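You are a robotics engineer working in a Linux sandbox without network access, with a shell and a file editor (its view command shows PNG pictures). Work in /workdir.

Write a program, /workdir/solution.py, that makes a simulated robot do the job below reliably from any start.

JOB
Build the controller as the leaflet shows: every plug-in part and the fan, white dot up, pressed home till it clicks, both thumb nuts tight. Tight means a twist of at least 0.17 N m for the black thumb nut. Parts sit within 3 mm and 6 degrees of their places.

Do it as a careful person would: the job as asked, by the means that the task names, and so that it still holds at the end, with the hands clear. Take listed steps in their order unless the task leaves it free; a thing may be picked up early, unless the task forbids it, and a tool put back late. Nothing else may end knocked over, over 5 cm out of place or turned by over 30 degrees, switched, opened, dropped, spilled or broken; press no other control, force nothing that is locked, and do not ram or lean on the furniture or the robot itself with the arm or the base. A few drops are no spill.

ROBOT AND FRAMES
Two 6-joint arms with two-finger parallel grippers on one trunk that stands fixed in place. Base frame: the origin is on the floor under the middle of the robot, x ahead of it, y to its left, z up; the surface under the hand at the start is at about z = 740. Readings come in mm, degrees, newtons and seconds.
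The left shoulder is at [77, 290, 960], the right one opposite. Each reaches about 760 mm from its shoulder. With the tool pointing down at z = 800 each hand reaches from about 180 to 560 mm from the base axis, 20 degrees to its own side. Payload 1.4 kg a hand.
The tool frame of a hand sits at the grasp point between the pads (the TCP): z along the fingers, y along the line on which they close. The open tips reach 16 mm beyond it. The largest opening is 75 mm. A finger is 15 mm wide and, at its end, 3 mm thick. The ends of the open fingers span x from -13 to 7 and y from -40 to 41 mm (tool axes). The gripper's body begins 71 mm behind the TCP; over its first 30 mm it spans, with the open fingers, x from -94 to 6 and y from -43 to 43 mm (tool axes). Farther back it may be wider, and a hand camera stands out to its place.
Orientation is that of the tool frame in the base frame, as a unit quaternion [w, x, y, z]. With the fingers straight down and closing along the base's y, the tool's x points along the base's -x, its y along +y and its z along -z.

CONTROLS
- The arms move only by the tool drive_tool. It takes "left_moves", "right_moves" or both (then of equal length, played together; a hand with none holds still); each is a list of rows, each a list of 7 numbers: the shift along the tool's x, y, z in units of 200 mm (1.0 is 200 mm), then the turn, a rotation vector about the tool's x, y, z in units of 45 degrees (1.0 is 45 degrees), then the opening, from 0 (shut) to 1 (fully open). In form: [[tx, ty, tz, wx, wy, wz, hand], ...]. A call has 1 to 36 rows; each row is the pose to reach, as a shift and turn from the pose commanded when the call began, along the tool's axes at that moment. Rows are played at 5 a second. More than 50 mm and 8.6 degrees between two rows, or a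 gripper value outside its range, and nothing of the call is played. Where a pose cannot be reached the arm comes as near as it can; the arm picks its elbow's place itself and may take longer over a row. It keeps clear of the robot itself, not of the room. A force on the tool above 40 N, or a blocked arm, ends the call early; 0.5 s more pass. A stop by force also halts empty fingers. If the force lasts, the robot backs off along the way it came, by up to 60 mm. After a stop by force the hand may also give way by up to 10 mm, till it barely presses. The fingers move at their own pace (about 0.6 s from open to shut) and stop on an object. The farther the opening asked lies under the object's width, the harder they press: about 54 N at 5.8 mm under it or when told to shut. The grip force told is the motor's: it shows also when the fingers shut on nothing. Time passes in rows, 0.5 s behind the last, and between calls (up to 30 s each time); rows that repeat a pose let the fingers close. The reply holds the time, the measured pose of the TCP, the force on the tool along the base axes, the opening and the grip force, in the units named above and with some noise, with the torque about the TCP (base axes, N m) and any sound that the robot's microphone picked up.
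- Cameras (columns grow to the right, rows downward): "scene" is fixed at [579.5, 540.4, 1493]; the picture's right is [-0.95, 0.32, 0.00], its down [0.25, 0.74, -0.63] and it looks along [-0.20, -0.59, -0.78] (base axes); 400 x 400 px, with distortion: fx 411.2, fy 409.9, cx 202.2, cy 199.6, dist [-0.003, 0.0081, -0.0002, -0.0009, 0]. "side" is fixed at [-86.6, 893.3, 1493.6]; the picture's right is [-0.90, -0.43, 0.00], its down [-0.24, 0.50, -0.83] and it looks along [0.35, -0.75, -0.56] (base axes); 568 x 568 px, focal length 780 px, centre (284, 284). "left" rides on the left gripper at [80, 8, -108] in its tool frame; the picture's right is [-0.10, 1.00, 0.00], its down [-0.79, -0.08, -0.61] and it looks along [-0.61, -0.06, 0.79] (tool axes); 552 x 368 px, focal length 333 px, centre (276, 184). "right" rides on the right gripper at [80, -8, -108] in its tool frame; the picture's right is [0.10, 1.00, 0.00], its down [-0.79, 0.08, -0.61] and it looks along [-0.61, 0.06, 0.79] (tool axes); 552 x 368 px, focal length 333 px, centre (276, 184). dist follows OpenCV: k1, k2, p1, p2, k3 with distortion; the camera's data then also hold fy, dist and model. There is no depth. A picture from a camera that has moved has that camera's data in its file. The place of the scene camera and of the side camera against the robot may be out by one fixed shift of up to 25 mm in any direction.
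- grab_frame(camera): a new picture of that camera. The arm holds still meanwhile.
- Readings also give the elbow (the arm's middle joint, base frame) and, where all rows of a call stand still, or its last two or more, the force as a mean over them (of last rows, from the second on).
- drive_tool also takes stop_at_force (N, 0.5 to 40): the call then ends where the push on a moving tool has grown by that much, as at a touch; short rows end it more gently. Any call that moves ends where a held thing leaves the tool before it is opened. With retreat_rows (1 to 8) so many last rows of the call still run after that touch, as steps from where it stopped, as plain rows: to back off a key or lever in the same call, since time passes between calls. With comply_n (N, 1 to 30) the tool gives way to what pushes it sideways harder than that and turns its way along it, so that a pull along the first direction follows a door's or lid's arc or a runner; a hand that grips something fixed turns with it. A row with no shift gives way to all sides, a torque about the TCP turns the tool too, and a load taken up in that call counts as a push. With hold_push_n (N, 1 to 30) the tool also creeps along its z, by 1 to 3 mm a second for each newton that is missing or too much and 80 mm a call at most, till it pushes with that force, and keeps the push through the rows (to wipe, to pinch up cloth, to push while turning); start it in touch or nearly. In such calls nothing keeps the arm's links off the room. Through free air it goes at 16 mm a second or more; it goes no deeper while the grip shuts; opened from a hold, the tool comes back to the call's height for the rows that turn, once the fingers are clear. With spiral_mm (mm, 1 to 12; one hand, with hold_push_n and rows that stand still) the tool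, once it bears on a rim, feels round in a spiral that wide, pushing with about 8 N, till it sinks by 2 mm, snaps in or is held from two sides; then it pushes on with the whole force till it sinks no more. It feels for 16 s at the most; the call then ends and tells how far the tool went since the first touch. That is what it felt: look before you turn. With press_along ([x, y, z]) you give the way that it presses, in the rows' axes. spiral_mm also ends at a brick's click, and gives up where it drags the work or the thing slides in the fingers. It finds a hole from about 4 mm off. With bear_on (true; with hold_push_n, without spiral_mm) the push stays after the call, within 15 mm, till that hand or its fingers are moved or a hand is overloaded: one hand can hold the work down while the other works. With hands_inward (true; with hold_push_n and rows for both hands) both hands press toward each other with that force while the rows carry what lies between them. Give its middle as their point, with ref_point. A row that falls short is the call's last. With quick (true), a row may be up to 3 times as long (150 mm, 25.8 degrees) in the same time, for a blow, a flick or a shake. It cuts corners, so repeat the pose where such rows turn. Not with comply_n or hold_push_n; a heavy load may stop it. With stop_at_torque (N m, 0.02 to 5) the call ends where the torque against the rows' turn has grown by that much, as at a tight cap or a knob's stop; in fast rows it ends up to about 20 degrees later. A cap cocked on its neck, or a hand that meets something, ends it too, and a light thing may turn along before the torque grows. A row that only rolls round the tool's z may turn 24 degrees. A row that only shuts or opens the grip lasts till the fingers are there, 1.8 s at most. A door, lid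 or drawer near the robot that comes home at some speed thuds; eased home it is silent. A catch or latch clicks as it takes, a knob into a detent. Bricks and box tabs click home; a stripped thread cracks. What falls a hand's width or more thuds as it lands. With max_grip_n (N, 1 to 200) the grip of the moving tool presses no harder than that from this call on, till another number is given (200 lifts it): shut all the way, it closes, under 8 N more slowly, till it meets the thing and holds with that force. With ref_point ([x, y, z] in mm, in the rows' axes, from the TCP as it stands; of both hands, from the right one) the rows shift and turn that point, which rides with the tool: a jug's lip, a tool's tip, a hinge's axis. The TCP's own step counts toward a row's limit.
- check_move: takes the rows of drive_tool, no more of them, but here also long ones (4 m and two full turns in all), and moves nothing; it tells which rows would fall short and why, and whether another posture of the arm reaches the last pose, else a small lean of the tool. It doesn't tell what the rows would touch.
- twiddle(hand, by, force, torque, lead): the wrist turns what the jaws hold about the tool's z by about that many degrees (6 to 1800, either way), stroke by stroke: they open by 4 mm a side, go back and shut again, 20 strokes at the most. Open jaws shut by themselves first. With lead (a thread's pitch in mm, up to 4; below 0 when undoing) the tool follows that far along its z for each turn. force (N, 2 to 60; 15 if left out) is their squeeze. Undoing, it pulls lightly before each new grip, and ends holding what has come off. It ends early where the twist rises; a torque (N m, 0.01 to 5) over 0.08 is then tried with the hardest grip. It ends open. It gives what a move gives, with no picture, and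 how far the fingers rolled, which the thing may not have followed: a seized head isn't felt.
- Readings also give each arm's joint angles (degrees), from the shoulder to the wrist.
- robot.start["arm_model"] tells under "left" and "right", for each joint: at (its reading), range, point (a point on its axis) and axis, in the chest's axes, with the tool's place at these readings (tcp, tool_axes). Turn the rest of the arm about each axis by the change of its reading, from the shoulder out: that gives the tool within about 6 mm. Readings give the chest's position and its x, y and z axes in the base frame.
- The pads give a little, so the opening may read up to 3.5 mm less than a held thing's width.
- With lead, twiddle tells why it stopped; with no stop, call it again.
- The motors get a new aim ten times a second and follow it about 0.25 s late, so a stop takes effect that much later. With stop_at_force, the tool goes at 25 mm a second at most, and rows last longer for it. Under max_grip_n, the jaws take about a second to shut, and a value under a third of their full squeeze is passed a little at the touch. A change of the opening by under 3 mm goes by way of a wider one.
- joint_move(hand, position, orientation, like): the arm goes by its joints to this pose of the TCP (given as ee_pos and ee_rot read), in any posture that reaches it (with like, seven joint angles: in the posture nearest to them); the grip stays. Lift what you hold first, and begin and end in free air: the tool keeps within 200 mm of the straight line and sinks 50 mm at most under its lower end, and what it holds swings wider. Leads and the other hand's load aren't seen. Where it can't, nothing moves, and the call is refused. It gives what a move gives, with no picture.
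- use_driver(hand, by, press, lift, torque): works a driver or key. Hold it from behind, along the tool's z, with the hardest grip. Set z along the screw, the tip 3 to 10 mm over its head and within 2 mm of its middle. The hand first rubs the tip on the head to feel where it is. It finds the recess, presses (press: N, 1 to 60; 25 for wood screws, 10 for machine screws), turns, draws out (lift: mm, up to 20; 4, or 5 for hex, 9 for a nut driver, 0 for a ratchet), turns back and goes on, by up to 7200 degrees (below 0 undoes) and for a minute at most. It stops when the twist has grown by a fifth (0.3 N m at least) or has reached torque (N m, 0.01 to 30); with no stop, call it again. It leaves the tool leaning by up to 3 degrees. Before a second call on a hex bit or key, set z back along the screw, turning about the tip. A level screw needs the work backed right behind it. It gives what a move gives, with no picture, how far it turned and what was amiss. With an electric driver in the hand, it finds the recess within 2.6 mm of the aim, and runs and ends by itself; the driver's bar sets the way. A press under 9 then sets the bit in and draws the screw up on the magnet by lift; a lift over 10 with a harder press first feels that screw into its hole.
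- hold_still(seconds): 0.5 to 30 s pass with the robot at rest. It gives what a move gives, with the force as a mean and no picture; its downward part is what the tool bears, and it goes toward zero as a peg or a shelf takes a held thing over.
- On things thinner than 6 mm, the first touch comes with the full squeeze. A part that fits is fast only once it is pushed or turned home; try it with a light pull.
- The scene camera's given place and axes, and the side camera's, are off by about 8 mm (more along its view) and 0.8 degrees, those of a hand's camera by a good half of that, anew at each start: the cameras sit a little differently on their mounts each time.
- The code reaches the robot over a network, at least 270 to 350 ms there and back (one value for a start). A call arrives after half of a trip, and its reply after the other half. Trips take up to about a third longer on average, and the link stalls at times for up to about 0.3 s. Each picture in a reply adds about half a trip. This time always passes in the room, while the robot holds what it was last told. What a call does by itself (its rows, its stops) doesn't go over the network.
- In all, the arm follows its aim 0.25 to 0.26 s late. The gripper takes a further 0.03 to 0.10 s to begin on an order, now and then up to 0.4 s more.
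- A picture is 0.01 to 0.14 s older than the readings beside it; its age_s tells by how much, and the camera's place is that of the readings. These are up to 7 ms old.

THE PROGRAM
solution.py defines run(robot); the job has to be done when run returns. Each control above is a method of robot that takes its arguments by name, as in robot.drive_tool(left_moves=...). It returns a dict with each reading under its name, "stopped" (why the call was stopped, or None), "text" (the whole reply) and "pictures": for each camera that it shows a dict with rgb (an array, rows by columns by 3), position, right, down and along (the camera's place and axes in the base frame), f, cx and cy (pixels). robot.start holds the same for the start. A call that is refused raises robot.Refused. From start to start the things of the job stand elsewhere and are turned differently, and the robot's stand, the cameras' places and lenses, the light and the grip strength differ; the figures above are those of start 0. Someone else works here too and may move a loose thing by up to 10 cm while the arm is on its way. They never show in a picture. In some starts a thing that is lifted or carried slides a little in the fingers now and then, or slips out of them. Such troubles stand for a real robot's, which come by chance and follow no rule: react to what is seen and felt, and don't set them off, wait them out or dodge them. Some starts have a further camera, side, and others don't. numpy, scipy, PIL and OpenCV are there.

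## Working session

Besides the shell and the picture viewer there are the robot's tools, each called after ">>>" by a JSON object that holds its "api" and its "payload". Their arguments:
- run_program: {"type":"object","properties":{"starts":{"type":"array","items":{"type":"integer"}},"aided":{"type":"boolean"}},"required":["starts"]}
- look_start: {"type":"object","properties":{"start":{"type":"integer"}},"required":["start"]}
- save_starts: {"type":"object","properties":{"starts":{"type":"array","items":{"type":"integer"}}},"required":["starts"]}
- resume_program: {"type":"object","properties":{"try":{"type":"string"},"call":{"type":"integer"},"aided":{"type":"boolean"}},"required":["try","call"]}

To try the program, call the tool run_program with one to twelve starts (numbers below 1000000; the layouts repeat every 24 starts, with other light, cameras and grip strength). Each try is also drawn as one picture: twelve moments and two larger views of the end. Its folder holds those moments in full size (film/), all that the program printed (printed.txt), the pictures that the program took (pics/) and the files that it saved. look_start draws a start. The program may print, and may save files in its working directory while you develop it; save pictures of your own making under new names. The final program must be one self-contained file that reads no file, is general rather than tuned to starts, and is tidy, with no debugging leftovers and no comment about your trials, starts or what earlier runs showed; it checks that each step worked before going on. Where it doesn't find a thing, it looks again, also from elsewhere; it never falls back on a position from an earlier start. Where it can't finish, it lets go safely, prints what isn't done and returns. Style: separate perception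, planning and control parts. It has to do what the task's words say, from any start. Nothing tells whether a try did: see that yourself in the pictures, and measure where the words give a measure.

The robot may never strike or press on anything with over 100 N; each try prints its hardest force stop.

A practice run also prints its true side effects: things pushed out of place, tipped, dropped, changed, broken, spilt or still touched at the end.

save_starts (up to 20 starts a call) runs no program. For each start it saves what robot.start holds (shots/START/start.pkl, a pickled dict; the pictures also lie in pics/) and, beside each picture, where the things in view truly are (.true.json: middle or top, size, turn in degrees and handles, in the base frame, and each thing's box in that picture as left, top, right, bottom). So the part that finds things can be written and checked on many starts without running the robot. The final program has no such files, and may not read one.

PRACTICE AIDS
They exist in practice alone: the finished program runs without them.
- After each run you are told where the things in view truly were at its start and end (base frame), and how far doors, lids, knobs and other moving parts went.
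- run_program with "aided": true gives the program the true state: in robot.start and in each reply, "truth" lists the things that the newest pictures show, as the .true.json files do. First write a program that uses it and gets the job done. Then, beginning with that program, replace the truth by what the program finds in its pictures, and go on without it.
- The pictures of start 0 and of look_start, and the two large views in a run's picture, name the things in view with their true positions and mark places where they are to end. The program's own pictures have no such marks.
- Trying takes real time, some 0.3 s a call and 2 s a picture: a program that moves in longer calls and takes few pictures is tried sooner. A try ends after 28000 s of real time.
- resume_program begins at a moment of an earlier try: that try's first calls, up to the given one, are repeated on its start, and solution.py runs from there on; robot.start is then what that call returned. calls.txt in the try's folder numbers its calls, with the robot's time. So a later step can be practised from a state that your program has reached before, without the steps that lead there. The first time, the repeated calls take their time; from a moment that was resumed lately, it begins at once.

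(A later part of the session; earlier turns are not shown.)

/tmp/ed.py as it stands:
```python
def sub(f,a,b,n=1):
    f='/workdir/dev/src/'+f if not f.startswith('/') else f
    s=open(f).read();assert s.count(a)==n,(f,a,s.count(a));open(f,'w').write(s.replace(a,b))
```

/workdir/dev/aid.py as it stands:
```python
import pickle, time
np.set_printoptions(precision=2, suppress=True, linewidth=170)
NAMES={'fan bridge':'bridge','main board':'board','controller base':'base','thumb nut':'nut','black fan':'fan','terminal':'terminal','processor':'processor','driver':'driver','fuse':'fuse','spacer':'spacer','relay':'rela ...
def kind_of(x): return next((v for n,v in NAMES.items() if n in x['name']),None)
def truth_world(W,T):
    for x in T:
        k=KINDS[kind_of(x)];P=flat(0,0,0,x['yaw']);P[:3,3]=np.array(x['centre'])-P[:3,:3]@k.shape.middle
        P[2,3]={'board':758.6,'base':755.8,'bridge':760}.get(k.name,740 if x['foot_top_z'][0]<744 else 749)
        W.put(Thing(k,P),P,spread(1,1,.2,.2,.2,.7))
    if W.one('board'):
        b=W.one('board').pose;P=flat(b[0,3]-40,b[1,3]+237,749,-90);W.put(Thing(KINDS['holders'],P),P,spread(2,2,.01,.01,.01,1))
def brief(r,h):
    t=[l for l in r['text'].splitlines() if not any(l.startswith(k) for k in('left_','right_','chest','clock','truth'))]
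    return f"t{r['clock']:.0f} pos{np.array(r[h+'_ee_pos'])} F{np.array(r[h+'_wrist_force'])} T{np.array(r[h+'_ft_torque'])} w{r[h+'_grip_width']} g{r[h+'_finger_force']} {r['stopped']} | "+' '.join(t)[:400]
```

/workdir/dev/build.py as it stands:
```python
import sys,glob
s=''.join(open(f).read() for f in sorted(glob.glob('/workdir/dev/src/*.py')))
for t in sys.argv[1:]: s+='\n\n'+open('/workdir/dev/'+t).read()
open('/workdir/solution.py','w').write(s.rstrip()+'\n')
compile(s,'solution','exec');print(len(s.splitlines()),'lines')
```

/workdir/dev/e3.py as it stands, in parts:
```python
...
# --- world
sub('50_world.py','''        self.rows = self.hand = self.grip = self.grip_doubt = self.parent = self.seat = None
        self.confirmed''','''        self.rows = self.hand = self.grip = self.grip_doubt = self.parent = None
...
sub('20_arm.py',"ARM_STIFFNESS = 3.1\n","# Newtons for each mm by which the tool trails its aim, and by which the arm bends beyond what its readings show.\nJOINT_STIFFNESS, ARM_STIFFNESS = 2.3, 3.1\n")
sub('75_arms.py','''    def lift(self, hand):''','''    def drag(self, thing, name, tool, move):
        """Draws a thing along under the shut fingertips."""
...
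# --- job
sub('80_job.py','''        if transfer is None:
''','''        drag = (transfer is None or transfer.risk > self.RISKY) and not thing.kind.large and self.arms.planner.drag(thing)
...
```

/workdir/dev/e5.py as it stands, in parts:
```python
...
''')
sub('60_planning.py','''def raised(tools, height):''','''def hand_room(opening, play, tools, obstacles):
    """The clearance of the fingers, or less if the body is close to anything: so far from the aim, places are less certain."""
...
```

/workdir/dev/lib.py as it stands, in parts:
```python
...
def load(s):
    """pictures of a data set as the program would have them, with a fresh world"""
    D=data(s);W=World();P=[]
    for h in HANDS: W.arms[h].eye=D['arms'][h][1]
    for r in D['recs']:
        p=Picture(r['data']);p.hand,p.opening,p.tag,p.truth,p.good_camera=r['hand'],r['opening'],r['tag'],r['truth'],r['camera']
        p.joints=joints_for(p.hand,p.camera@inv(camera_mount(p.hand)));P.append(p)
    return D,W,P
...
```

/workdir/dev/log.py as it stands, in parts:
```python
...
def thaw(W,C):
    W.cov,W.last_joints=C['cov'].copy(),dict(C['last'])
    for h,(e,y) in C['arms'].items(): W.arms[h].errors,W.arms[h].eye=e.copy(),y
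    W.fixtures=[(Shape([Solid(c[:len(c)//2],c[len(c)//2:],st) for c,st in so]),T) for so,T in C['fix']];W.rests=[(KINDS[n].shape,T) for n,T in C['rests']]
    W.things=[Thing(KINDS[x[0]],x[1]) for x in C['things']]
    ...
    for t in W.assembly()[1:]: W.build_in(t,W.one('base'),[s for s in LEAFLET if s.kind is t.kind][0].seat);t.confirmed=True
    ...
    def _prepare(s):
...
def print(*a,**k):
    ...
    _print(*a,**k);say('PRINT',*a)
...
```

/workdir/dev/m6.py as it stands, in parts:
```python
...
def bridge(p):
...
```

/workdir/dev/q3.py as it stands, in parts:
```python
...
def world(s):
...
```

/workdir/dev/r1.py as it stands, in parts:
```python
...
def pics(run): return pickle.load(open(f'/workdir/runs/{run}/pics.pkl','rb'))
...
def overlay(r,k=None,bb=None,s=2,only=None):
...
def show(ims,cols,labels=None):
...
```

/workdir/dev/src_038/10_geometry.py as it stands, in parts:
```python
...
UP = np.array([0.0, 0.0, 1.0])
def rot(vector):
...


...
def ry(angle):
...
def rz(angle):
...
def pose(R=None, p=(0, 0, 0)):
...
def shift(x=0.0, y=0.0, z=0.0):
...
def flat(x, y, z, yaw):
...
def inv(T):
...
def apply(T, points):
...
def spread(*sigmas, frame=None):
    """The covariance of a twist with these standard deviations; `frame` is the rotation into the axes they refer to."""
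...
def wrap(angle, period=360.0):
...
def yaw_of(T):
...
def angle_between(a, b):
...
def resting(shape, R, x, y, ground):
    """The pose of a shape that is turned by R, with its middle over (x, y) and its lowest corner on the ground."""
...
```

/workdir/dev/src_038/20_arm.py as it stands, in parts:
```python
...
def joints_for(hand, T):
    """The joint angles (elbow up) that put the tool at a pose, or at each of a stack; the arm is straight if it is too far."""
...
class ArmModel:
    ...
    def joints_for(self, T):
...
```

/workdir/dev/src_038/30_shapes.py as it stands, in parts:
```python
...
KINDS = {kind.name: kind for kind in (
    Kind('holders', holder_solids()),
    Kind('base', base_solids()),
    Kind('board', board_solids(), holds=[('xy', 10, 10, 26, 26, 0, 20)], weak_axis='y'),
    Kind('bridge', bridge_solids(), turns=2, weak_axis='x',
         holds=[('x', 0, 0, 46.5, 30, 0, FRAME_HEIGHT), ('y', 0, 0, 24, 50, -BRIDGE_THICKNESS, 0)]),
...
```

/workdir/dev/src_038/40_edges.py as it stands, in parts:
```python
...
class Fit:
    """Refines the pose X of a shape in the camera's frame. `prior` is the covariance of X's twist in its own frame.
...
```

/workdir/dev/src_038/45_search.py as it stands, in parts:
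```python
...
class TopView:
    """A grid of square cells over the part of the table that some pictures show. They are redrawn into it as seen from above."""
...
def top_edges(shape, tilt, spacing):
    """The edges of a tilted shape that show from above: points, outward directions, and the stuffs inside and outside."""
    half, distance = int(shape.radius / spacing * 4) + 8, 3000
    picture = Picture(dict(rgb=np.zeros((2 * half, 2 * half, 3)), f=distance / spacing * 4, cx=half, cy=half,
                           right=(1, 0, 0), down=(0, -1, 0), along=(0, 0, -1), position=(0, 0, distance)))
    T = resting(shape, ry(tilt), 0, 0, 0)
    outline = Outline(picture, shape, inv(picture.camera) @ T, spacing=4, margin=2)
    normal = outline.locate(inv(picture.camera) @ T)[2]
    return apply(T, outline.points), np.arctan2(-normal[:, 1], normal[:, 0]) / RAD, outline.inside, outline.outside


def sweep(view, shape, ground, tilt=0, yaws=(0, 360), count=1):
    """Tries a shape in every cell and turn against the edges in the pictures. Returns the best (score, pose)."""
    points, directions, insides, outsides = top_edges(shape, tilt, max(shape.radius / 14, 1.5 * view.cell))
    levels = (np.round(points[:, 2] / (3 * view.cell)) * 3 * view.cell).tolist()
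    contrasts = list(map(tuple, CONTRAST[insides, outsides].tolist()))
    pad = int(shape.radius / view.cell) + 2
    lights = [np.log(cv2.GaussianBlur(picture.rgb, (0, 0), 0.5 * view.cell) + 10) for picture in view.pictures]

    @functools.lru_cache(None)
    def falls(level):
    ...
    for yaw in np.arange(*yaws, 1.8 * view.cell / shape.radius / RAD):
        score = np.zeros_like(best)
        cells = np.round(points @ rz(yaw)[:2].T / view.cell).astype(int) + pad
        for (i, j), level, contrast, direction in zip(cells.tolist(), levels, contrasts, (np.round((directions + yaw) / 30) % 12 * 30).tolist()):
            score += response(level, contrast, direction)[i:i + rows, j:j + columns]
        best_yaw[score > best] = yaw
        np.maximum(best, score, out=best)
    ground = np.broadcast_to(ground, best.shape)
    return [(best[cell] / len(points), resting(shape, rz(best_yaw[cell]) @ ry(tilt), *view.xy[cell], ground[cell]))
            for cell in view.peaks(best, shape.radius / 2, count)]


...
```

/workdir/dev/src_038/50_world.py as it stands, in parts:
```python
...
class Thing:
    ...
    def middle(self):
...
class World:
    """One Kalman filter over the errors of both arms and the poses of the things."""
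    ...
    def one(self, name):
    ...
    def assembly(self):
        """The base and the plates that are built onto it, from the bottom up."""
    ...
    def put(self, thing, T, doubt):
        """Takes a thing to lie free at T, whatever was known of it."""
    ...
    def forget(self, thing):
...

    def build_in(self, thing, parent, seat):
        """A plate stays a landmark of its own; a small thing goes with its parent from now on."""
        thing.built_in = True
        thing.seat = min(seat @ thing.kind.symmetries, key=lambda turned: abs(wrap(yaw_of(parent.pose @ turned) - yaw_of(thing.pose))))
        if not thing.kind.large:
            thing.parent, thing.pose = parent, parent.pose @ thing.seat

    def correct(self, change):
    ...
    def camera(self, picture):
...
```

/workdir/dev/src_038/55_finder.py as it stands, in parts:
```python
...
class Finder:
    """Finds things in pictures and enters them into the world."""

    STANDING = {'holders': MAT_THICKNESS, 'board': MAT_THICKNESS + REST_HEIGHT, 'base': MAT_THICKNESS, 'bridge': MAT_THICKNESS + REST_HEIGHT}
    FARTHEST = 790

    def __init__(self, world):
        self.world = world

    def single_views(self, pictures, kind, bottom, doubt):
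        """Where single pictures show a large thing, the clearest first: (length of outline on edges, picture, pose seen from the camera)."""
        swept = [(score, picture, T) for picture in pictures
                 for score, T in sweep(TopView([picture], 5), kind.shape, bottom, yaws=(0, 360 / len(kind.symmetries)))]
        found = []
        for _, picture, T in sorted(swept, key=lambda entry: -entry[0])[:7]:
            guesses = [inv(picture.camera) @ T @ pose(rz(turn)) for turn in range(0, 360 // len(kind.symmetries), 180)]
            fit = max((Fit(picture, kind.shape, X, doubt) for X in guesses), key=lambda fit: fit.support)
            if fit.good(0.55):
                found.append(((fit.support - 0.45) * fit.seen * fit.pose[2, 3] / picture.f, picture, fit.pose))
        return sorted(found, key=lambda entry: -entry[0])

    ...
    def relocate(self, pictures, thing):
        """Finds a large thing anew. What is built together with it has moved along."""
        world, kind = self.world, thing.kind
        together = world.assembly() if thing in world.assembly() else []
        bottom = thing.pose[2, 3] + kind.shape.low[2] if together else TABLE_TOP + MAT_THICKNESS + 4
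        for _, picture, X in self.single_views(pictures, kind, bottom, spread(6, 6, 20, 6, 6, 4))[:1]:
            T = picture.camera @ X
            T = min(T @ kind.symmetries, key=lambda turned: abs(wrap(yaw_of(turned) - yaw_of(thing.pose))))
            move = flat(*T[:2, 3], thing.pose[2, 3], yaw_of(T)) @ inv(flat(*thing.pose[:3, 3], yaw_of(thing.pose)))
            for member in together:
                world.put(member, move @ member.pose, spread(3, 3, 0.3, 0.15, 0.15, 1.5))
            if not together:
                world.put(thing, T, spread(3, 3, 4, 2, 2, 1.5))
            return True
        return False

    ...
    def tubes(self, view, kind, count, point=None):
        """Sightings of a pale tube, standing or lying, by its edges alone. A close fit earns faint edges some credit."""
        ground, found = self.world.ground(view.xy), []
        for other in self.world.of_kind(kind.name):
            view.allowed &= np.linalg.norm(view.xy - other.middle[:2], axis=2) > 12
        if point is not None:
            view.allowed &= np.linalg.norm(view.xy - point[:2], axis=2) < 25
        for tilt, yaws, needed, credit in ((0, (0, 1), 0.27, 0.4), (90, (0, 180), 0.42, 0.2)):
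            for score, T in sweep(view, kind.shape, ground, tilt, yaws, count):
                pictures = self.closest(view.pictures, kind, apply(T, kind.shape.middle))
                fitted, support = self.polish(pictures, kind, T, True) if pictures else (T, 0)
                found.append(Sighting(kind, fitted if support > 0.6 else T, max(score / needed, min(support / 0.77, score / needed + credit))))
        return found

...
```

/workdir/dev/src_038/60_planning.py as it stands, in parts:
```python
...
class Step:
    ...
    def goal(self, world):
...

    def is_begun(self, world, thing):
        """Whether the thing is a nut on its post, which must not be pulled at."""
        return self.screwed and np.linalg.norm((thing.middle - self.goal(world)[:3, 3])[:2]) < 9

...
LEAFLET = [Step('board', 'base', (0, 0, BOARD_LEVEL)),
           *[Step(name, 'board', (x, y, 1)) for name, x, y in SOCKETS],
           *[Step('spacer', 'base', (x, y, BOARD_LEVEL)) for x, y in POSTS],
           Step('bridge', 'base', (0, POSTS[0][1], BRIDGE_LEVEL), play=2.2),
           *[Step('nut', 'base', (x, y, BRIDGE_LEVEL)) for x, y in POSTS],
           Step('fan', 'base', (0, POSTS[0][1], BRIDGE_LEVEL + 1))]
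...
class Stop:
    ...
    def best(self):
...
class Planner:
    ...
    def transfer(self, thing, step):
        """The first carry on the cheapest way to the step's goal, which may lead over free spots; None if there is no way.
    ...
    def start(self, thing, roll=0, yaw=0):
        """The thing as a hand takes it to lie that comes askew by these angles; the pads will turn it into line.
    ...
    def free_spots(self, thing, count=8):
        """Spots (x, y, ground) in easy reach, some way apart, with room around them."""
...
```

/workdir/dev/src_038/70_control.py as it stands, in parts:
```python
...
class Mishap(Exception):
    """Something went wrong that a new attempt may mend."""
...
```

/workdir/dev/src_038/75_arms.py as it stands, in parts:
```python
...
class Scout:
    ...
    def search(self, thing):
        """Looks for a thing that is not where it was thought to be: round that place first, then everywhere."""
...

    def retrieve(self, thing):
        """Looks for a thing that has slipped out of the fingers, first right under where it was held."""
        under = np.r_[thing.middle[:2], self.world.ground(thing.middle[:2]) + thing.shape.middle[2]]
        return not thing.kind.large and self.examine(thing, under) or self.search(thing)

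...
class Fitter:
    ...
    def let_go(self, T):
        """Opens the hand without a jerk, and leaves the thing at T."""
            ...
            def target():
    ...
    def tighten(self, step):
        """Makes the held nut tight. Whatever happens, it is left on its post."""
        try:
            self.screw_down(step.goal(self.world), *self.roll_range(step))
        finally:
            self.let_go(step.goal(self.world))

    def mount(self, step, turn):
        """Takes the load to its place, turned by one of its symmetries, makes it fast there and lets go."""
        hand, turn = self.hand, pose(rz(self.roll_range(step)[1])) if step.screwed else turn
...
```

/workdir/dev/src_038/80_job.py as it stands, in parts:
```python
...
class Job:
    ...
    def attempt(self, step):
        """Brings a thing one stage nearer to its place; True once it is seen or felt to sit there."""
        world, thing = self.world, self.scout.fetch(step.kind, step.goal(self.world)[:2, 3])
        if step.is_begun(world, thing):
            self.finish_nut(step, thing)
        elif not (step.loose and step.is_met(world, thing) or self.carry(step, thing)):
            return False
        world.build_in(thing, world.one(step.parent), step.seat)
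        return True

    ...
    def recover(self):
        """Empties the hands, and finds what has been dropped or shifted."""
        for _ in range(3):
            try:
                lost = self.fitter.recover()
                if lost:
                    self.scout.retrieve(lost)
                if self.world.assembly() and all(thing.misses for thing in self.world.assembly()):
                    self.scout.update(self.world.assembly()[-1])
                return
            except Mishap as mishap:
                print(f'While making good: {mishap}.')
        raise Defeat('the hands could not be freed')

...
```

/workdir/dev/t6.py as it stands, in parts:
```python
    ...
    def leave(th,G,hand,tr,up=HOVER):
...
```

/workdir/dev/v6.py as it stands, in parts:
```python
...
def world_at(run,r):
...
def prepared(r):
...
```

```bash
cd /workdir/dev; sed -n 1,134p src/30_shapes.py; grep -n "look#1[0-9] \|PRINT\|pick\|shut\|! c" /workdir/runs/038_start144/log.txt | head -40
```

```text
# ======================================================================================================================
# The things and the hand
# ======================================================================================================================

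OTHER, GREEN, BLACK, GREY, METAL, WHITE, IVORY, YELLOW, ORANGE, RED, PURPLE, BLUE, HOLE, MIRROR = range(14)

TABLE_TOP, MAT_THICKNESS, REST_HEIGHT = 740.0, 9.0, 8.0
PLUGS = {'processor': (42, 8), 'driver': (8, 16), 'fuse': (14, 4.4), 'relay': (13, 9), 'terminal': (12, 8)}
# The sockets on the board, in the leaflet's order.
SOCKETS = [('processor', -44, 34.3), ('driver', -66, -32), ('driver', -30, -32), ('driver', 6, -32),
           ('fuse', 54, 2.1), ('relay', 52, 36.3), ('terminal', 44, -36), ('terminal', 80, -36)]
PLUG_HEIGHT, SOCKET_HEIGHT, FRAME_HEIGHT = 6.5, 7.0, 6.0
POSTS = [(92, 6), (-92, 6)]
BASE_THICKNESS, POST_TOP, STANDOFF = 6.8, 71.5, 9.2
BOARD_THICKNESS, BRIDGE_THICKNESS = 1.6, 3.0
SPACER_LENGTH, NUT_HEIGHT = 44.5, 14.0


def dot(x, y, diameter, z, stuff, facing=1):
    return rod(x, y, diameter, z, z + 0.02 * facing, stuff, 12 if diameter < 12 else 24)


def board_solids():
    solids = [box(0, 0, 203.5, 111.6, -BOARD_THICKNESS, 0, GREEN), box(10, 10, 26, 26, 0, 20, MIRROR)]
    for kind, x, y in SOCKETS:
        solids += walls(x, y, PLUGS[kind][0] + 5.45, PLUGS[kind][1] + 5.45, 2.2, 0, SOCKET_HEIGHT, BLACK, 0.75)
    return solids + [dot(x, y, 6.9, 0, HOLE) for x, y in POSTS]


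def base_solids():
    solids = [box(0, 0, 216, 126, -BASE_THICKNESS, 0, GREY), box(0, -60.25, 216.05, 5.95, -4.5, 0.8, YELLOW)]
    solids += [rod(x, y, 7.8, 0, STANDOFF, METAL, 6, 30) for x in (-88.2, 0, 88.2) for y in (-47.2, 47.2)]
    solids += [rod(x, y, 11.6, 0, STANDOFF, METAL, 6, 30) for x, y in POSTS]
    return solids + [rod(x, y, 5.9, STANDOFF, POST_TOP - 1, METAL, 12) for x, y in POSTS]


def bridge_solids():
    solids = [box(0, 0, 204, 50, -BRIDGE_THICKNESS, 0, WHITE), dot(0, 0, 33.8, 0, OTHER)]
    return solids + [dot(x, 0, 7, 0, HOLE) for x, _ in POSTS] + walls(0, 0, 46.5, 46.5, 2.8, 0, FRAME_HEIGHT, WHITE, 0.8)


def holder_solids():
    """The empty holders that are fixed on the mat."""
    places = [('fuse', -50, -60), ('terminal', 0, -60), ('terminal', 50, -60), ('driver', -50, 0), ('driver', 0, 0),
              ('driver', 50, 0), ('processor', -20, 55), ('relay', 55, 55)]
    return [wall for kind, x, y in places
            for wall in walls(x, y, PLUGS[kind][0] + 17.5, PLUGS[kind][1] + 17.5, 8.25, 0, 6, BLACK, 0.75)]


def plug_in(kind, *solids):
    return [box(0, 0, *PLUGS[kind], 0, PLUG_HEIGHT, BLACK), *solids]


def bore(diameter, length):
    return [dot(0, 0, diameter, length, HOLE), dot(0, 0, diameter, 0, HOLE, -1)]


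class Kind:
    """A sort of thing. It looks the same in `turns` turns about its z.

    Each of `holds` names a block that the fingers may pinch: (axes to close along, x, y, length, width, bottom, top).
    Closing along the `weak_axis` gives a less steady hold."""

    def __init__(self, name, solids, count=1, turns=1, holds=(), colour=None, weak_axis=None):
        self.name, self.shape, self.count, self.colour = name, Shape(solids), count, colour
        self.holds, self.weak_axis = holds, weak_axis
        self.symmetries = np.array([pose(rz(360 * k / turns)) for k in range(turns)])
        self.round = turns > 4
        self.large = self.shape.radius > 60


KINDS = {kind.name: kind for kind in (
    Kind('holders', holder_solids()),
    Kind('base', base_solids()),
    Kind('board', board_solids(), holds=[('xy', 10, 10, 26, 26, 0, 20)], weak_axis='y'),
    Kind('bridge', bridge_solids(), turns=2, weak_axis='x',
         holds=[('x', 0, 0, 46.5, 30, 0, FRAME_HEIGHT), ('y', 0, 0, 24, 50, -BRIDGE_THICKNESS, 0)]),
    Kind('processor', plug_in('processor', box(0, 0, 52, 22, PLUG_HEIGHT, 8.1, BLUE), box(6.5, 0, 30, 17.6, 8.1, 17.6, METAL),
                              box(-19.5, 0, 11.5, 11.5, 8.1, 17, METAL)),
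         holds=[('y', 1, 0, 19, 17.6, 8.1, 17.6), ('y', 0, 0, 16, 22, PLUG_HEIGHT, 8.1), ('x', 0, 0, 52, 16, PLUG_HEIGHT, 8.1)], colour=BLUE),
    Kind('driver', plug_in('driver', box(0, 0, 16, 22, PLUG_HEIGHT, 8.1, PURPLE),
                           *[box(0, 4.2 * k, 13.7, 1.5, 8.1, 19.3, PURPLE) for k in range(-2, 3)]),
         3, 2, [('xy', 0, 0, 13.7, 18.3, 8.1, 19.3), ('xy', 0, 0, 16, 22, PLUG_HEIGHT, 8.1), ('xy', 0, 0, 8, 16, 0, PLUG_HEIGHT)], PURPLE),
    Kind('fuse', plug_in('fuse', box(0, 0, 19, 6, PLUG_HEIGHT, 19.6, RED)), 1, 2, [('xy', 0, 0, 19, 6, PLUG_HEIGHT, 19.6)], RED),
    Kind('relay', plug_in('relay', box(0, 0, 19, 15.5, PLUG_HEIGHT, 22, YELLOW)), 1, 2, [('xy', 0, 0, 19, 15.5, PLUG_HEIGHT, 22)], YELLOW),
    Kind('terminal', plug_in('terminal', box(0, 0, 16, 12.3, PLUG_HEIGHT, 21.6, ORANGE)),
         2, 2, [('xy', 0, 0, 16, 12.3, PLUG_HEIGHT, 21.6)], ORANGE),
    Kind('spacer', [rod(0, 0, 14, 0, SPACER_LENGTH, IVORY, 20), *bore(7, SPACER_LENGTH)],
         2, 24, [('y', 0, 0, 2, 14, 20, SPACER_LENGTH)], IVORY),
    Kind('nut', [rod(0, 0, 24.9, 4, NUT_HEIGHT, BLACK, 12, 15), rod(0, 0, 14, 0, 4, BLACK, 12, 15), *bore(6.4, NUT_HEIGHT)],
         2, 24, [('y', 0, 0, 4, 23.7, 4, NUT_HEIGHT)], BLACK),
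    Kind('fan', [box(0, 0, 39.4, 39.4, 0, 19.5, BLACK), dot(0, 0, 16.8, 19.5, WHITE)], 1, 4, [('y', 0, 0, 24, 39.6, 0, 19.5)], BLACK))}

# The mat with its two pegs, in the frame of the holders.
MAT = Shape([box(236, -36, 638, 278, -MAT_THICKNESS, 0, OTHER)] + [rod(x, -127, 6, 0, 13, OTHER, 6) for x in (-35, 25)])

# The leaflet's card and the room that it takes with its stand; x points away from its printed face.
CARD, STAND = (Shape([Solid(*[[(x, y, z) for x, z in ((0, 0), (139.4, 262.2), (back, bottom))] for y in (-210, 210)], WHITE)])
               for back, bottom in ((139, 259), (190, 0)))
# The trunk, the slab that carries both arms, and the shoulders, in the base frame.
TRUNK = Shape([box(50, 0, 242, 290, TABLE_TOP, 815, BLACK), box(50, 0, 225, 900, 815, 910, BLACK)]
              + [rod(*SHOULDER[hand][:2], 122, 900, 1036, BLACK) for hand in HANDS])
# The room that is left round a loose spacer, which is hard to see and easy to tip.
SPACER_BERTH = Shape([rod(0, 0, 28, 0, SPACER_LENGTH + 5, IVORY, 12)])

# Sections through a finger, from its tip: z, x from and to, y from and to (counted from half the opening).
FINGER = ((16, -4.5, 6.5, 0.15, 2.8), (-11.2, -28.1, 7.2, 0.5, 7.4), (-47, -74, 8.2, 1.7, 21.8), (-53, -96, 8.2, 1.7, 25),
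          (-67, -98, 8.2, 1.7, 25))
GRIPPER_FRONT = Shape([box(-60, 0, 80, 300, -90, -41, BLACK)])
# The gripper's body, the wrist, and the camera with its bracket.
HAND_BODY = Shape([box(-44, 0, 104, 100, -101, -60, BLACK), rod(-44, 0, 70, -200, -101, BLACK, 8), box(30, 0, 80, 24, -128, -116, BLACK),
                   Solid(*[[(91, y, -99.5), (106, y, -118.5), (84, y, -136), (69, y, -116.5)] for y in (-23, 23)], BLACK)])


def finger_solids(opening, play=0.0, sections=FINGER):
    """Both fingers, with the room that they sweep when each opens by `play` more."""
    solids = []
    for s in (1, -1):
        rings = [[(x, s * (opening / 2 + y), z) for x, y in ((x0, y0), (x1, y0), (x1, y1 + play), (x0, y1 + play))]
                 for z, x0, x1, y0, y1 in sections]
        solids += [Solid(a, b, BLACK) for a, b in zip(rings, rings[1:])]
    return solids


@functools.lru_cache(None)
def finger_shape(opening, play=0.0):
    return Shape(finger_solids(opening, play))


@functools.lru_cache(None)
def hand_shape(opening, play=0.0):
    return Shape(finger_solids(opening, play) + HAND_BODY.solids)


13:   look#10 c24 r  
14:   look#11 c26 r  
29:   look#12 c28 r bas88 boa90 dri85 
30:  pick c28 right final=True w26.0 at[ 554. -128.  783.] lean20 q[20. 58. 63. 39. 95. 21.] grasp[10.   4.5 24.2] open8 risk0.9
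31:   look#13 c30 r boa91 
33:   shut w25.5 off [-0.7 -1.  -1.6] 
34:PRINT Trying again: a thing has slipped out of the fingers.
36:   look#14 c44 r bas71 hol98 ter74 rel88 
37:   look#15 c46 r bas87 bri82 hol95 spa96 fan97 
38:   look#16 c48 r bas51 hol94/12 spa93 ter94 dri88 dri83 
39:   look#17 c50 r bas88 bri84 hol94 spa83 rel98 ter87 dri88 
40:   look#18 c52 r bri92 bas55 spa96 nut98 
41:   look#19 c54 r nut84 nut97 
95:PRINT Trying again: no board was found.
125:PRINT Trying again: no board was found.
155:PRINT Trying again: no board was found.
185:PRINT Trying again: no board was found.
215:PRINT Trying again: no board was found.
245:PRINT Trying again: no board was found.
275:PRINT Trying again: no board was found.
305:PRINT Trying again: no board was found.
335:PRINT Trying again: no board was found.
365:PRINT Trying again: no board was found.
395:PRINT Trying again: no board was found.
425:PRINT Trying again: no board was found.
455:PRINT Trying again: no board was found.
456:PRINT Stopped: no board was found.
457:PRINT Not done: board, processor, driver, driver, driver, fuse, relay, terminal, terminal, spacer, spacer, bridge, nut, nut, fan
```

```bash
cd /workdir/dev; cat > e1.py <<'EOF'
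from ed import sub
sub('60_planning.py','''    def is_begun(self, world, thing):
        """Whether the thing is a nut on its post, which must not be pulled at."""
''','''    def is_aloft(self, world, thing):
        """Whether the thing is a nut up on the bridge. Only the exact place of the posts tells if it is loose there."""
        return self.screwed and thing.middle[2] > self.goal(world)[2, 3] - 5

    def is_begun(self, world, thing):
        """Whether the thing is a nut on its post, which must not be pulled at."""
''')
sub('75_arms.py','''    def retrieve(self, thing):
''','''    def finds_moved(self, thing):
        """Searches anew for a large thing; True if it is not where it was thought to be."""
        before = thing.pose
        if not self.search(thing):
            raise Mishap(f'no {thing.kind.name} was found')
        return np.linalg.norm(apply(thing.pose, thing.shape.corners) - apply(before, thing.shape.corners), axis=1).max() > 6

    def retrieve(self, thing):
''')
sub('80_job.py','''        if step.is_begun(world, thing):
''','''        if step.is_aloft(world, thing) and self.scout.finds_moved(world.assembly()[-1]):
            return False
        if step.is_begun(world, thing):
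''')
sub('80_job.py','''                if self.world.assembly() and all(thing.misses for thing in self.world.assembly()):
''','''                if self.world.assembly():
''')
sub('55_finder.py','''            move = flat(*T[:2, 3], thing.pose[2, 3], yaw_of(T)) @ inv(flat(*thing.pose[:3, 3], yaw_of(thing.pose)))
            for member in together:
                world.put(member, move @ member.pose, spread(3, 3, 0.3, 0.15, 0.15, 1.5))
''','''            frame = flat(*T[:2, 3], thing.pose[2, 3], yaw_of(T)) @ inv(thing.seat)
            for member in together:
                world.put(member, frame @ member.seat, spread(3, 3, 0.5, 0.15, 0.15, 1.5))
''')
EOF
python3 e1.py; echo "RESUME=('038_start153',519,1)" > res.py; python3 build.py aid.py res.py log.py
```

```text
2591 lines
```

>>> {"api": "resume_program", "payload": {"try": "038_start153", "call": 519}}

```text
start 153: the program ran to its end; ended at 1114 s after 69 calls; force stops 0; side effects: none; picture: runs/039_start153/film.png
truly, at the start (base frame, mm): grey controller base middle [362.0, -20.0, 788.0], turned 101.0 degrees; green main board middle [551.0, -55.0, 768.0], turned -90.0 degrees; white spacer middle [272.0, 125.0, 762.0], turned 51.0 degrees; white spacer middle [427.0, 148.0, 771.0], turned -66.0 degrees; grey fan bridge middle [377.0, -259.0, 761.0], turned -90.0 degrees; processor module middle [567.0, 241.0, 758.0], turned -13.0 degrees; purple driver module middle [470.0, 4.0, 759.0], turned -87.0 degrees; purple driver module middle [471.0, 249.0, 759.0], turned -127.0 degrees; purple driver module middle [483.0, 81.0, 759.0], turned -142.0 degrees; yellow relay middle [698.0, 231.0, 751.0], turned 93.0 degrees; red fuse middle [354.0, 323.0, 750.0], turned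 20.0 degrees; orange terminal middle [316.0, 184.0, 751.0], turned -167.0 degrees; orange terminal middle [344.0, 142.0, 760.0], turned 52.0 degrees; black thumb nut middle [479.0, -346.0, 756.0], turned -15.0 degrees; black thumb nut middle [565.0, -295.0, 756.0], turned -90.0 degrees; black fan middle [455.0, -202.0, 759.0], turned 48.0 degrees
truly, at the end (base frame, mm): grey controller base middle [372.0, -42.0, 788.0], turned 99.0 degrees; green main board middle [372.0, -41.0, 776.0], turned 99.0 degrees; white spacer middle [380.0, -133.0, 789.0], turned 100.0 degrees; white spacer middle [352.0, 49.0, 789.0], turned -121.0 degrees; grey fan bridge middle [367.0, -43.0, 816.0], turned -82.0 degrees; processor module middle [345.0, -90.0, 777.0], turned 99.0 degrees; purple driver module middle [408.0, -66.0, 778.0], turned -82.0 degrees; purple driver module middle [414.0, -102.0, 778.0], turned 98.0 degrees; purple driver module middle [403.0, -30.0, 778.0], turned 98.0 degrees; yellow relay middle [329.0, 5.0, 779.0], turned 99.0 degrees; red fuse middle [362.0, 12.0, 777.0], turned -82.0 degrees; orange terminal middle [396.0, 44.0, 779.0], turned 98.0 degrees; orange terminal middle [401.0, 8.0, 779.0], turned 98.0 degrees; black thumb nut middle [353.0, 49.0, 822.0], turned 41.0 degrees; black thumb nut middle [565.0, -295.0, 756.0], turned -90.0 degrees; black fan middle [455.0, -202.0, 759.0], turned 48.0 degrees
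The controller is built.
```

```bash
cd /workdir/dev; cat /workdir/runs/039_start153/log.txt; timeout 120 python3 -c "
from r1 import *
P=pics('038_start144')
show([overlay(P[k],s=1.3,only=()) for k in (14,15,16,17,18,20)],2,labels=[str(k) for k in (14,15,16,17,18,20)])
"
```

```text
== nut c520 t952 cpu0
   look#0 c522 r bri33 boa55 bas90 hol97 
   look#1 c524 r bri26 bas0 
   identify nut [346.  60. 822.] -> [357.  40. 826.] merit 0.65 tilt 180
   look#2 c527 l hol90 
   identify nut [516. 271. 747.] -> [516. 271. 747.] merit 0.07 tilt 0
  SEARCH nut
   look#3 c529 l bas53 boa73/9 hol93/15 
   look#4 c531 l bas67 boa88 bri54 hol96 
   look#5 c533 l bas52 boa87/10 bri68 fan97 
   look#6 c535 l bas60 boa86 
   look#7 c537 l bri74 bas61 boa93 hol95 
   identify nut [358.  39. 822.] -> [359.  38. 823.] merit 1.75 tilt 0
  enter nut [359.  39. 822.] m1.75 
  search -> True
  SEARCH bridge
   look#8 c539 l bri87 bas70 boa97 nut83 fan96 nut91 
   look#9 c541 l bri77 bas50 boa86 fan94 nut92 nut90 
   look#10 c544 r boa85 bri75 bas79 hol97 
   look#11 c546 r bri70 boa87 bas98 hol97 
  search -> True
  pick c546 left final=True w23.7 at[359.  38. 838.] lean0 q[32. 36. 90. 57. 88. 75.] grasp[-0.   0.  19.8] open8 risk1.2
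   look#12 c549 l bri84 boa93 bas99 hol96 nut83 
   close w23.8
   shut w23.8 off [ 0.5 -0.4  0.3] 
    turn24 [ 1.2 -1.5  1.2] F[-1 -1  7] Tz0.01 w23.8  
    turn28 [ 1.  -0.3  1.6] F[ 1 -1  2] Tz0.02 w23.2  
   ! c570 F[1 1 3] Tz-0.04 w22.4  4 (left hand): the torque grew by the amount asked 
    turn28 [-0.   0.3  0.6] F[1 1 3] Tz-0.04 w22.4  4 (left hand): the torque grew by the amount asked 
    turn3 [-0.3  1.3  0.6] F[-1  0  0] Tz0.09 w22.4  
    turn3 [-0.4  1.2  0.8] F[-1  0  0] Tz0.1 w22.1  
    turn3 [-0.2  1.3  0.6] F[-2  0  0] Tz0.18 w22.1  
    turn3 [-0.7  1.5  0.7] F[0 0 0] Tz0.21 w22.1  
    turn3 [-0.8  1.6  0.7] F[-2  0 -1] Tz0.22 w22.1  
    turn3 [-0.5  1.5  0.7] F[ 0  0 -1] Tz0.26 w22.4  
    turn3 [-0.7  1.5  0.8] F[-2  2 -1] Tz0.41 w22.4  
PRINT The controller is built.
END c588 t1114 cpu13
```

View /workdir/pics/m.png

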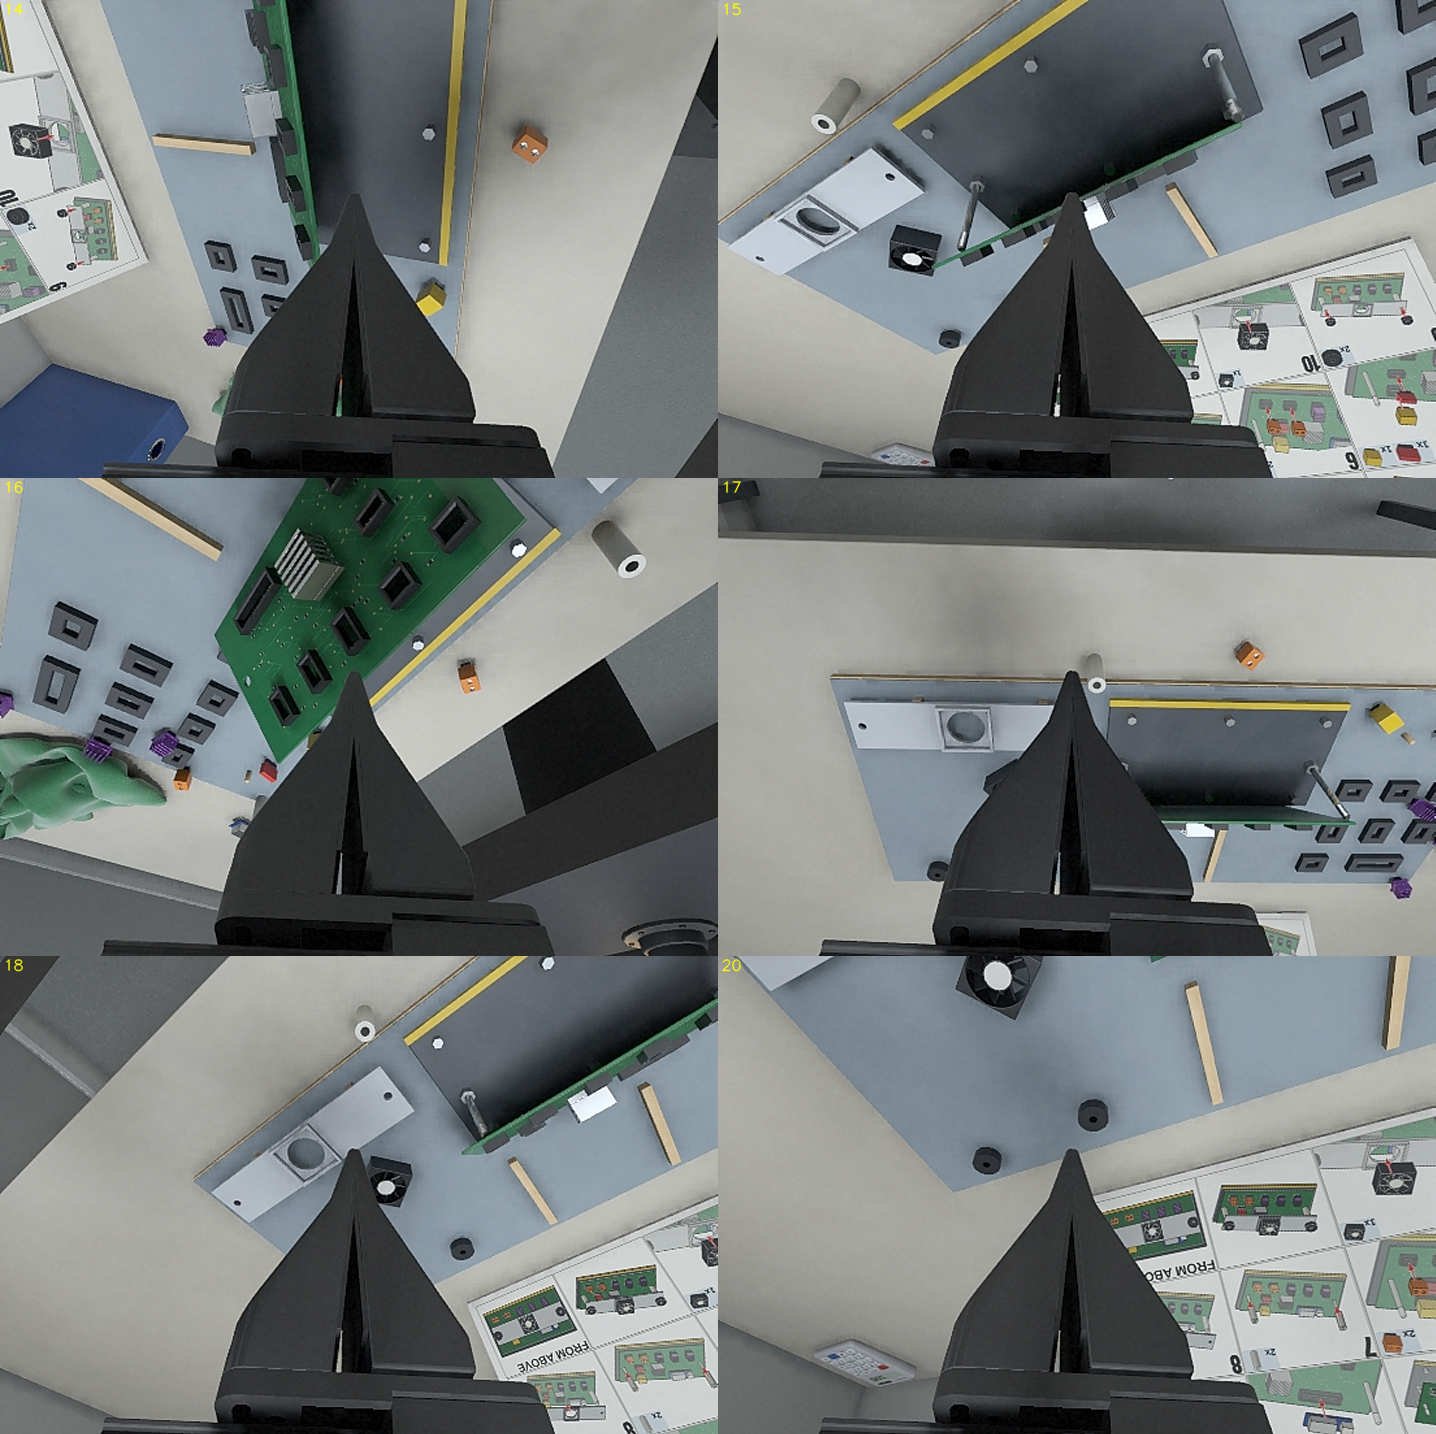

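```bash
cd /workdir/dev; cat > e2.py <<'EOF'
from ed import sub
sub('50_world.py','''        thing.seat = min(seat @ thing.kind.symmetries, key=lambda turned: abs(wrap(yaw_of(parent.pose @ turned) - yaw_of(thing.pose))))
        if not thing.kind.large:
            thing.parent, thing.pose = parent, parent.pose @ thing.seat
''','''        self.attach(thing, parent, seat)

    @staticmethod
    def attach(thing, parent, seat):
        """A plate stays a landmark of its own; a small thing goes with its parent from now on."""
        thing.seat = min(seat @ thing.kind.symmetries, key=lambda turned: abs(wrap(yaw_of(parent.pose @ turned) - yaw_of(thing.pose))))
        if not thing.kind.large:
            thing.parent, thing.pose = parent, parent.pose @ thing.seat
''')
sub('50_world.py','''    def build_in(self, thing, parent, seat):
        """A plate stays a landmark of its own; a small thing goes with its parent from now on."""
''','''    def build_in(self, thing, parent, seat):
''')
sub('75_arms.py','''            self.let_go(step.goal(self.world))

''','''            self.let_go(step.goal(self.world))
            self.world.attach(self.thing, self.world.one(step.parent), step.seat)

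''')
sub('45_search.py','T = resting(shape, ry(tilt), 0, 0, 0)','T = resting(shape, rot(np.r_[tilt, 0]), 0, 0, 0)')
sub('45_search.py','def sweep(view, shape, ground, tilt=0,','def sweep(view, shape, ground, tilt=(0, 0),')
sub('45_search.py','"""Tries a shape in every cell and turn against','"""Tries a shape, tilted about its x and y, in every cell and turn against')
sub('45_search.py','rz(best_yaw[cell]) @ ry(tilt),','rz(best_yaw[cell]) @ rot(np.r_[tilt, 0]),')
sub('55_finder.py','((0, (0, 1), 0.27, 0.4), (90, (0, 180), 0.42, 0.2))','(((0, 0), (0, 1), 0.27, 0.4), ((0, 90), (0, 180), 0.42, 0.2))')
sub('55_finder.py','def single_views(self, pictures, kind, bottom, doubt):','def single_views(self, pictures, kind, bottom, doubt, tilt=(0, 0)):')
sub('55_finder.py','kind.shape, bottom, yaws=(0, 360 / len(kind.symmetries)))]','kind.shape, bottom, tilt, (0, 360 / len(kind.symmetries)))]')
EOF
python3 e2.py; grep -n "def rot\b\|def rot(\|def resting\|def spread" -A9 src/10_geometry.py | head -60; cat lib.py | head -20
cat > t9.py <<'EOF'
from v6 import *
import time
run='038_start144';P=pics(run);W=world_at(run,P[16]);F=Finder(W);k=KINDS['board']
ps=[prepared(P[i]) for i in (14,15,16)]
for tilt in [(0,0),(30,0),(-30,0),(60,0),(-60,0),(0,20),(0,-20)]:
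    t=time.time()
    for i,p in enumerate(ps):
        for sc,T in sweep(TopView([p],5),k.shape,753,tilt,(0,360)):
            f=Fit(p,k.shape,inv(p.camera)@T,spread(6,6,20,10,6,4));Q=p.camera@f.pose
            print(tilt,i,'%.2f'%sc,apply(T,k.shape.middle).round(),round(yaw_of(T)),'->','%.2f'%f.support,round(f.seen),round(f.surprise),apply(Q,k.shape.middle).round(),round(angle_between(Q[:3,2],UP)))
    print(time.time()-t)
EOF
timeout 100 python3 t9.py
```

```text
9:def rot(vector):
10-    return cv2.Rodrigues(np.asarray(vector, float) * RAD)[0]
11-
12-
13-def rx(angle):
14-    return rot([angle, 0, 0])
15-
16-
17-def ry(angle):
18-    return rot([0, angle, 0])
--
88:def spread(*sigmas, frame=None):
89-    """The covariance of a twist with these standard deviations; `frame` is the rotation into the axes they refer to."""
90-    R = np.kron(np.eye(2), np.eye(3) if frame is None else frame[:3, :3])
91-    return R.T @ np.diag(np.square(sigmas, dtype=float)) @ R
92-
93-
94-def unit(v):
95-    v = np.asarray(v, float)
96-    return v / np.maximum(np.linalg.norm(v, axis=-1, keepdims=True), 1e-12)
97-
--
223:def resting(shape, R, x, y, ground):
224-    """The pose of a shape that is turned by R, with its middle over (x, y) and its lowest corner on the ground."""
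225-    middle = R @ shape.middle
226-    return pose(R, (x - middle[0], y - middle[1], ground - (shape.corners @ R[2]).min()))
227-
228-
import glob,sys,pickle,time
for _f in sorted(glob.glob('/workdir/dev/src/*.py')): exec(compile(open(_f).read(),_f,'exec'))
from sheet import sheet
from scipy.optimize import least_squares
np.set_printoptions(precision=2,suppress=True,linewidth=170)
def camT(p):
    R=np.array([p['right'],p['down'],p['along']]).T;u,_,v=np.linalg.svd(R)
    return pose(u@v,p['position'])
def zoom(pic,outs,Xs,s=3,pad=12,bb=None,gamma=.7,size=None):
    ats=[o.locate(X)[1] for o,X in zip(outs,Xs)]
    if bb is None:
        al=np.vstack(ats);lo=np.maximum(al.min(0)-pad,0).astype(int);hi=np.minimum(al.max(0)+pad,[551,367]).astype(int)
    else: lo,hi=np.array(bb[:2]).astype(int).clip(0),np.array(bb[2:]).astype(int)
    im=(255*(pic.rgb[lo[1]:hi[1],lo[0]:hi[0]].clip(0,255)/255)**gamma).astype(np.uint8)
    if size: s=min(size[0]/im.shape[1],size[1]/im.shape[0])
    im=cv2.resize(im,None,fx=s,fy=s,interpolation=cv2.INTER_CUBIC)
    for o,X,at in zip(outs,Xs,ats):
        e=np.abs(o.misfit(X)[0]) if hasattr(o,'found') else np.zeros(len(at));t=o.trust if hasattr(o,'found') else np.ones(len(at))
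        for p,ee,tt in zip(at,e,t):
            cv2.circle(im,tuple(int(v) for v in ((p-lo+.5)*s-.5)*16),16,(255,255,0) if ee<.6 and tt>.1 else (255,0,0),-1,cv2.LINE_AA,4)
(0, 0) 0 0.04 [510. -95. 764.] 88 -> 0.18 1267 0 [512. -95. 762.] 3
(0, 0) 1 0.02 [300. -90. 764.] -90 -> 0.28 693 0 [298. -91. 761.] 1
(0, 0) 2 0.22 [425. -80. 764.] -95 -> 0.18 1382 1 [426. -84. 767.] 2
0.4365653991699219
(30, 0) 0 0.03 [500. 220. 790.] 142 -> 0.00 4 0 [500. 220. 790.] 30
(30, 0) 1 0.02 [ 700. -235.  790.] 75 -> 0.00 4 0 [ 700. -235.  790.] 30
(30, 0) 2 0.06 [415.  10. 790.] 133 -> 0.21 672 0 [413.  10. 793.] 29
0.4565260410308838
(-30, 0) 0 0.03 [500. 215. 790.] -37 -> 0.00 10 0 [500. 215. 790.] 30
(-30, 0) 1 0.02 [ 700. -235.  790.] -108 -> 0.00 4 0 [ 700. -235.  790.] 30
(-30, 0) 2 0.08 [385.  45. 790.] -46 -> 0.29 434 0 [385.  44. 788.] 29
0.33442187309265137
(60, 0) 0 0.10 [445. -60. 807.] 88 -> 0.56 448 0 [445. -62. 806.] 56
(60, 0) 1 0.03 [830.  85. 807.] -179 -> 0.20 357 3 [831.  62. 798.] 57
(60, 0) 2 0.15 [390. -90. 807.] -90 -> 0.30 620 1 [394. -96. 805.] 62
0.3951570987701416
(-60, 0) 0 0.14 [ 440. -135.  807.] -95 -> 0.66 567 1 [ 446. -135.  808.] 53
(-60, 0) 1 0.02 [290. -20. 807.] 93 -> 0.42 581 1 [289. -17. 804.] 59
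(-60, 0) 2 0.17 [ 455. -105.  807.] -95 -> 0.75 1564 5 [454. -94. 800.] 52
0.5279157161712646
(0, 20) 0 0.03 [520. 170. 798.] 53 -> 0.18 80 0 [519. 170. 797.] 20
(0, 20) 1 0.03 [ 685. -180.  798.] -19 -> 0.86 32 0 [ 685. -182.  799.] 21
(0, 20) 2 0.04 [ 510. -180.  798.] 0 -> 0.23 662 4 [ 500. -187.  796.] 22
0.46512389183044434
(0, -20) 0 0.03 [525. 175. 798.] -130 -> 0.00 10 0 [525. 175. 798.] 20
(0, -20) 1 0.04 [ 695. -185.  798.] 159 -> 0.52 49 0 [ 694. -184.  794.] 22
(0, -20) 2 0.06 [390.  -5. 798.] -59 -> 0.21 686 1 [387.  -3. 803.] 19
0.3696308135986328
```

```bash
cd /workdir/dev; cat > e3.py <<'EOF'
from ed import sub
sub('55_finder.py','''        for _, picture, X in self.single_views(pictures, kind, bottom, spread(6, 6, 20, 6, 6, 4))[:1]:
''','''        found = [entry for tilt in self.TILTS[:1 if together else None]
                 for entry in self.single_views(pictures, kind, bottom, spread(6, 6, 20, 6 + abs(tilt[0]) / 10, 6, 4), tilt)]
        for _, picture, X in sorted(found, key=lambda entry: -entry[0])[:1]:
''')
sub('55_finder.py','''    FARTHEST = 790
''','''    # A plate that has been dropped may lie flat or lean on something: its tilts about its x and y.
    TILTS = ((0, 0), (25, 0), (-25, 0), (55, 0), (-55, 0), (0, 20), (0, -20))
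    FARTHEST = 790
''')
EOF
python3 e3.py; cat > t9.py <<'EOF'
from v6 import *
import time
run='038_start144';P=pics(run);W=World();thaw(W,pickle.load(open(f'/workdir/runs/{run}/state26.pkl','rb')));F=Finder(W);k=KINDS['board']
b=W.one('board');W.forget(b)
ps=[prepared(P[i]) for i in (14,15,16)]
t=time.time();print(F.relocate(ps,b),b.middle.round(),angle_between(b.pose[:3,2],UP),time.time()-t)
pl=Planner(W);t=time.time();tr=pl.transfer(b,LEAFLET[0]);print(time.time()-t)
if tr:
    T=b.pose@tr.approach;E=tr.target@tr.leave@tr.grasp
    print(tr.hand,tr.final,tr.risk,tr.width,T[:3,3].round(),T[:3,2].round(2),W.arms[tr.hand].joints_for(T).round(),tr.grasp[:3,3].round(1),E[:3,3].round(),E[:3,2].round(2),W.arms[tr.hand].joints_for(E).round())
s=pl.start(b);print(np.isfinite(s.best()).sum(1),s.best().min(1),len(pl.free_spots(b)))
EOF
timeout 100 python3 t9.py
```

```text
True [454. -94. 800.] 51.804568316929846 3.4609196186065674
0.9987142086029053
right True 1.5350258432849453 26.0 [ 461. -104.  811.] [ 0.06 -0.01 -1.  ] [25. 53. 66. 57. 89. 26.] [10.  -4.  20.9] [405. -94. 788.] [ 0.82 -0.02 -0.58] [ 43.  28. 138. -33. 121.  29.]
[14 85] [0.69 0.15] 0
```

```bash
cd /workdir/dev; ls /workdir/runs/038_start144/state*; sed -n 40,46p /workdir/runs/038_start144/calls.txt; cat > res.py <<'EOF'
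RESUME=('038_start144',26,1)
EOF
cat > res2.py <<'EOF'
def _prepare2(s):
    _prepare(s);STATE['calls']=43;b=s.world.one('board');b.pose=shift(-100,0,50)@b.pose;s.world.forget(b)
    for h in s.arms.hands.values(): h.aim=h.reading;h.opening=h.width
    s.scout.retrieve(b)
Job.prepare=_prepare2
EOF
python3 build.py aid.py res.py log.py res2.py
```

```text
/workdir/runs/038_start144/state102.pkl
/workdir/runs/038_start144/state156.pkl
/workdir/runs/038_start144/state210.pkl
/workdir/runs/038_start144/state26.pkl
/workdir/runs/038_start144/state264.pkl
/workdir/runs/038_start144/state318.pkl
/workdir/runs/038_start144/state372.pkl
/workdir/runs/038_start144/state426.pkl
/workdir/runs/038_start144/state480.pkl
/workdir/runs/038_start144/state534.pkl
/workdir/runs/038_start144/state588.pkl
/workdir/runs/038_start144/state642.pkl
/workdir/runs/038_start144/state696.pkl
/workdir/runs/038_start144/state750.pkl
40 72.3 s drive_tool
41 74.5 s drive_tool
42 76.0 s drive_tool
43 79.3 s drive_tool
44 79.6 s grab_frame
45 84.0 s drive_tool
46 84.4 s grab_frame
2607 lines
```

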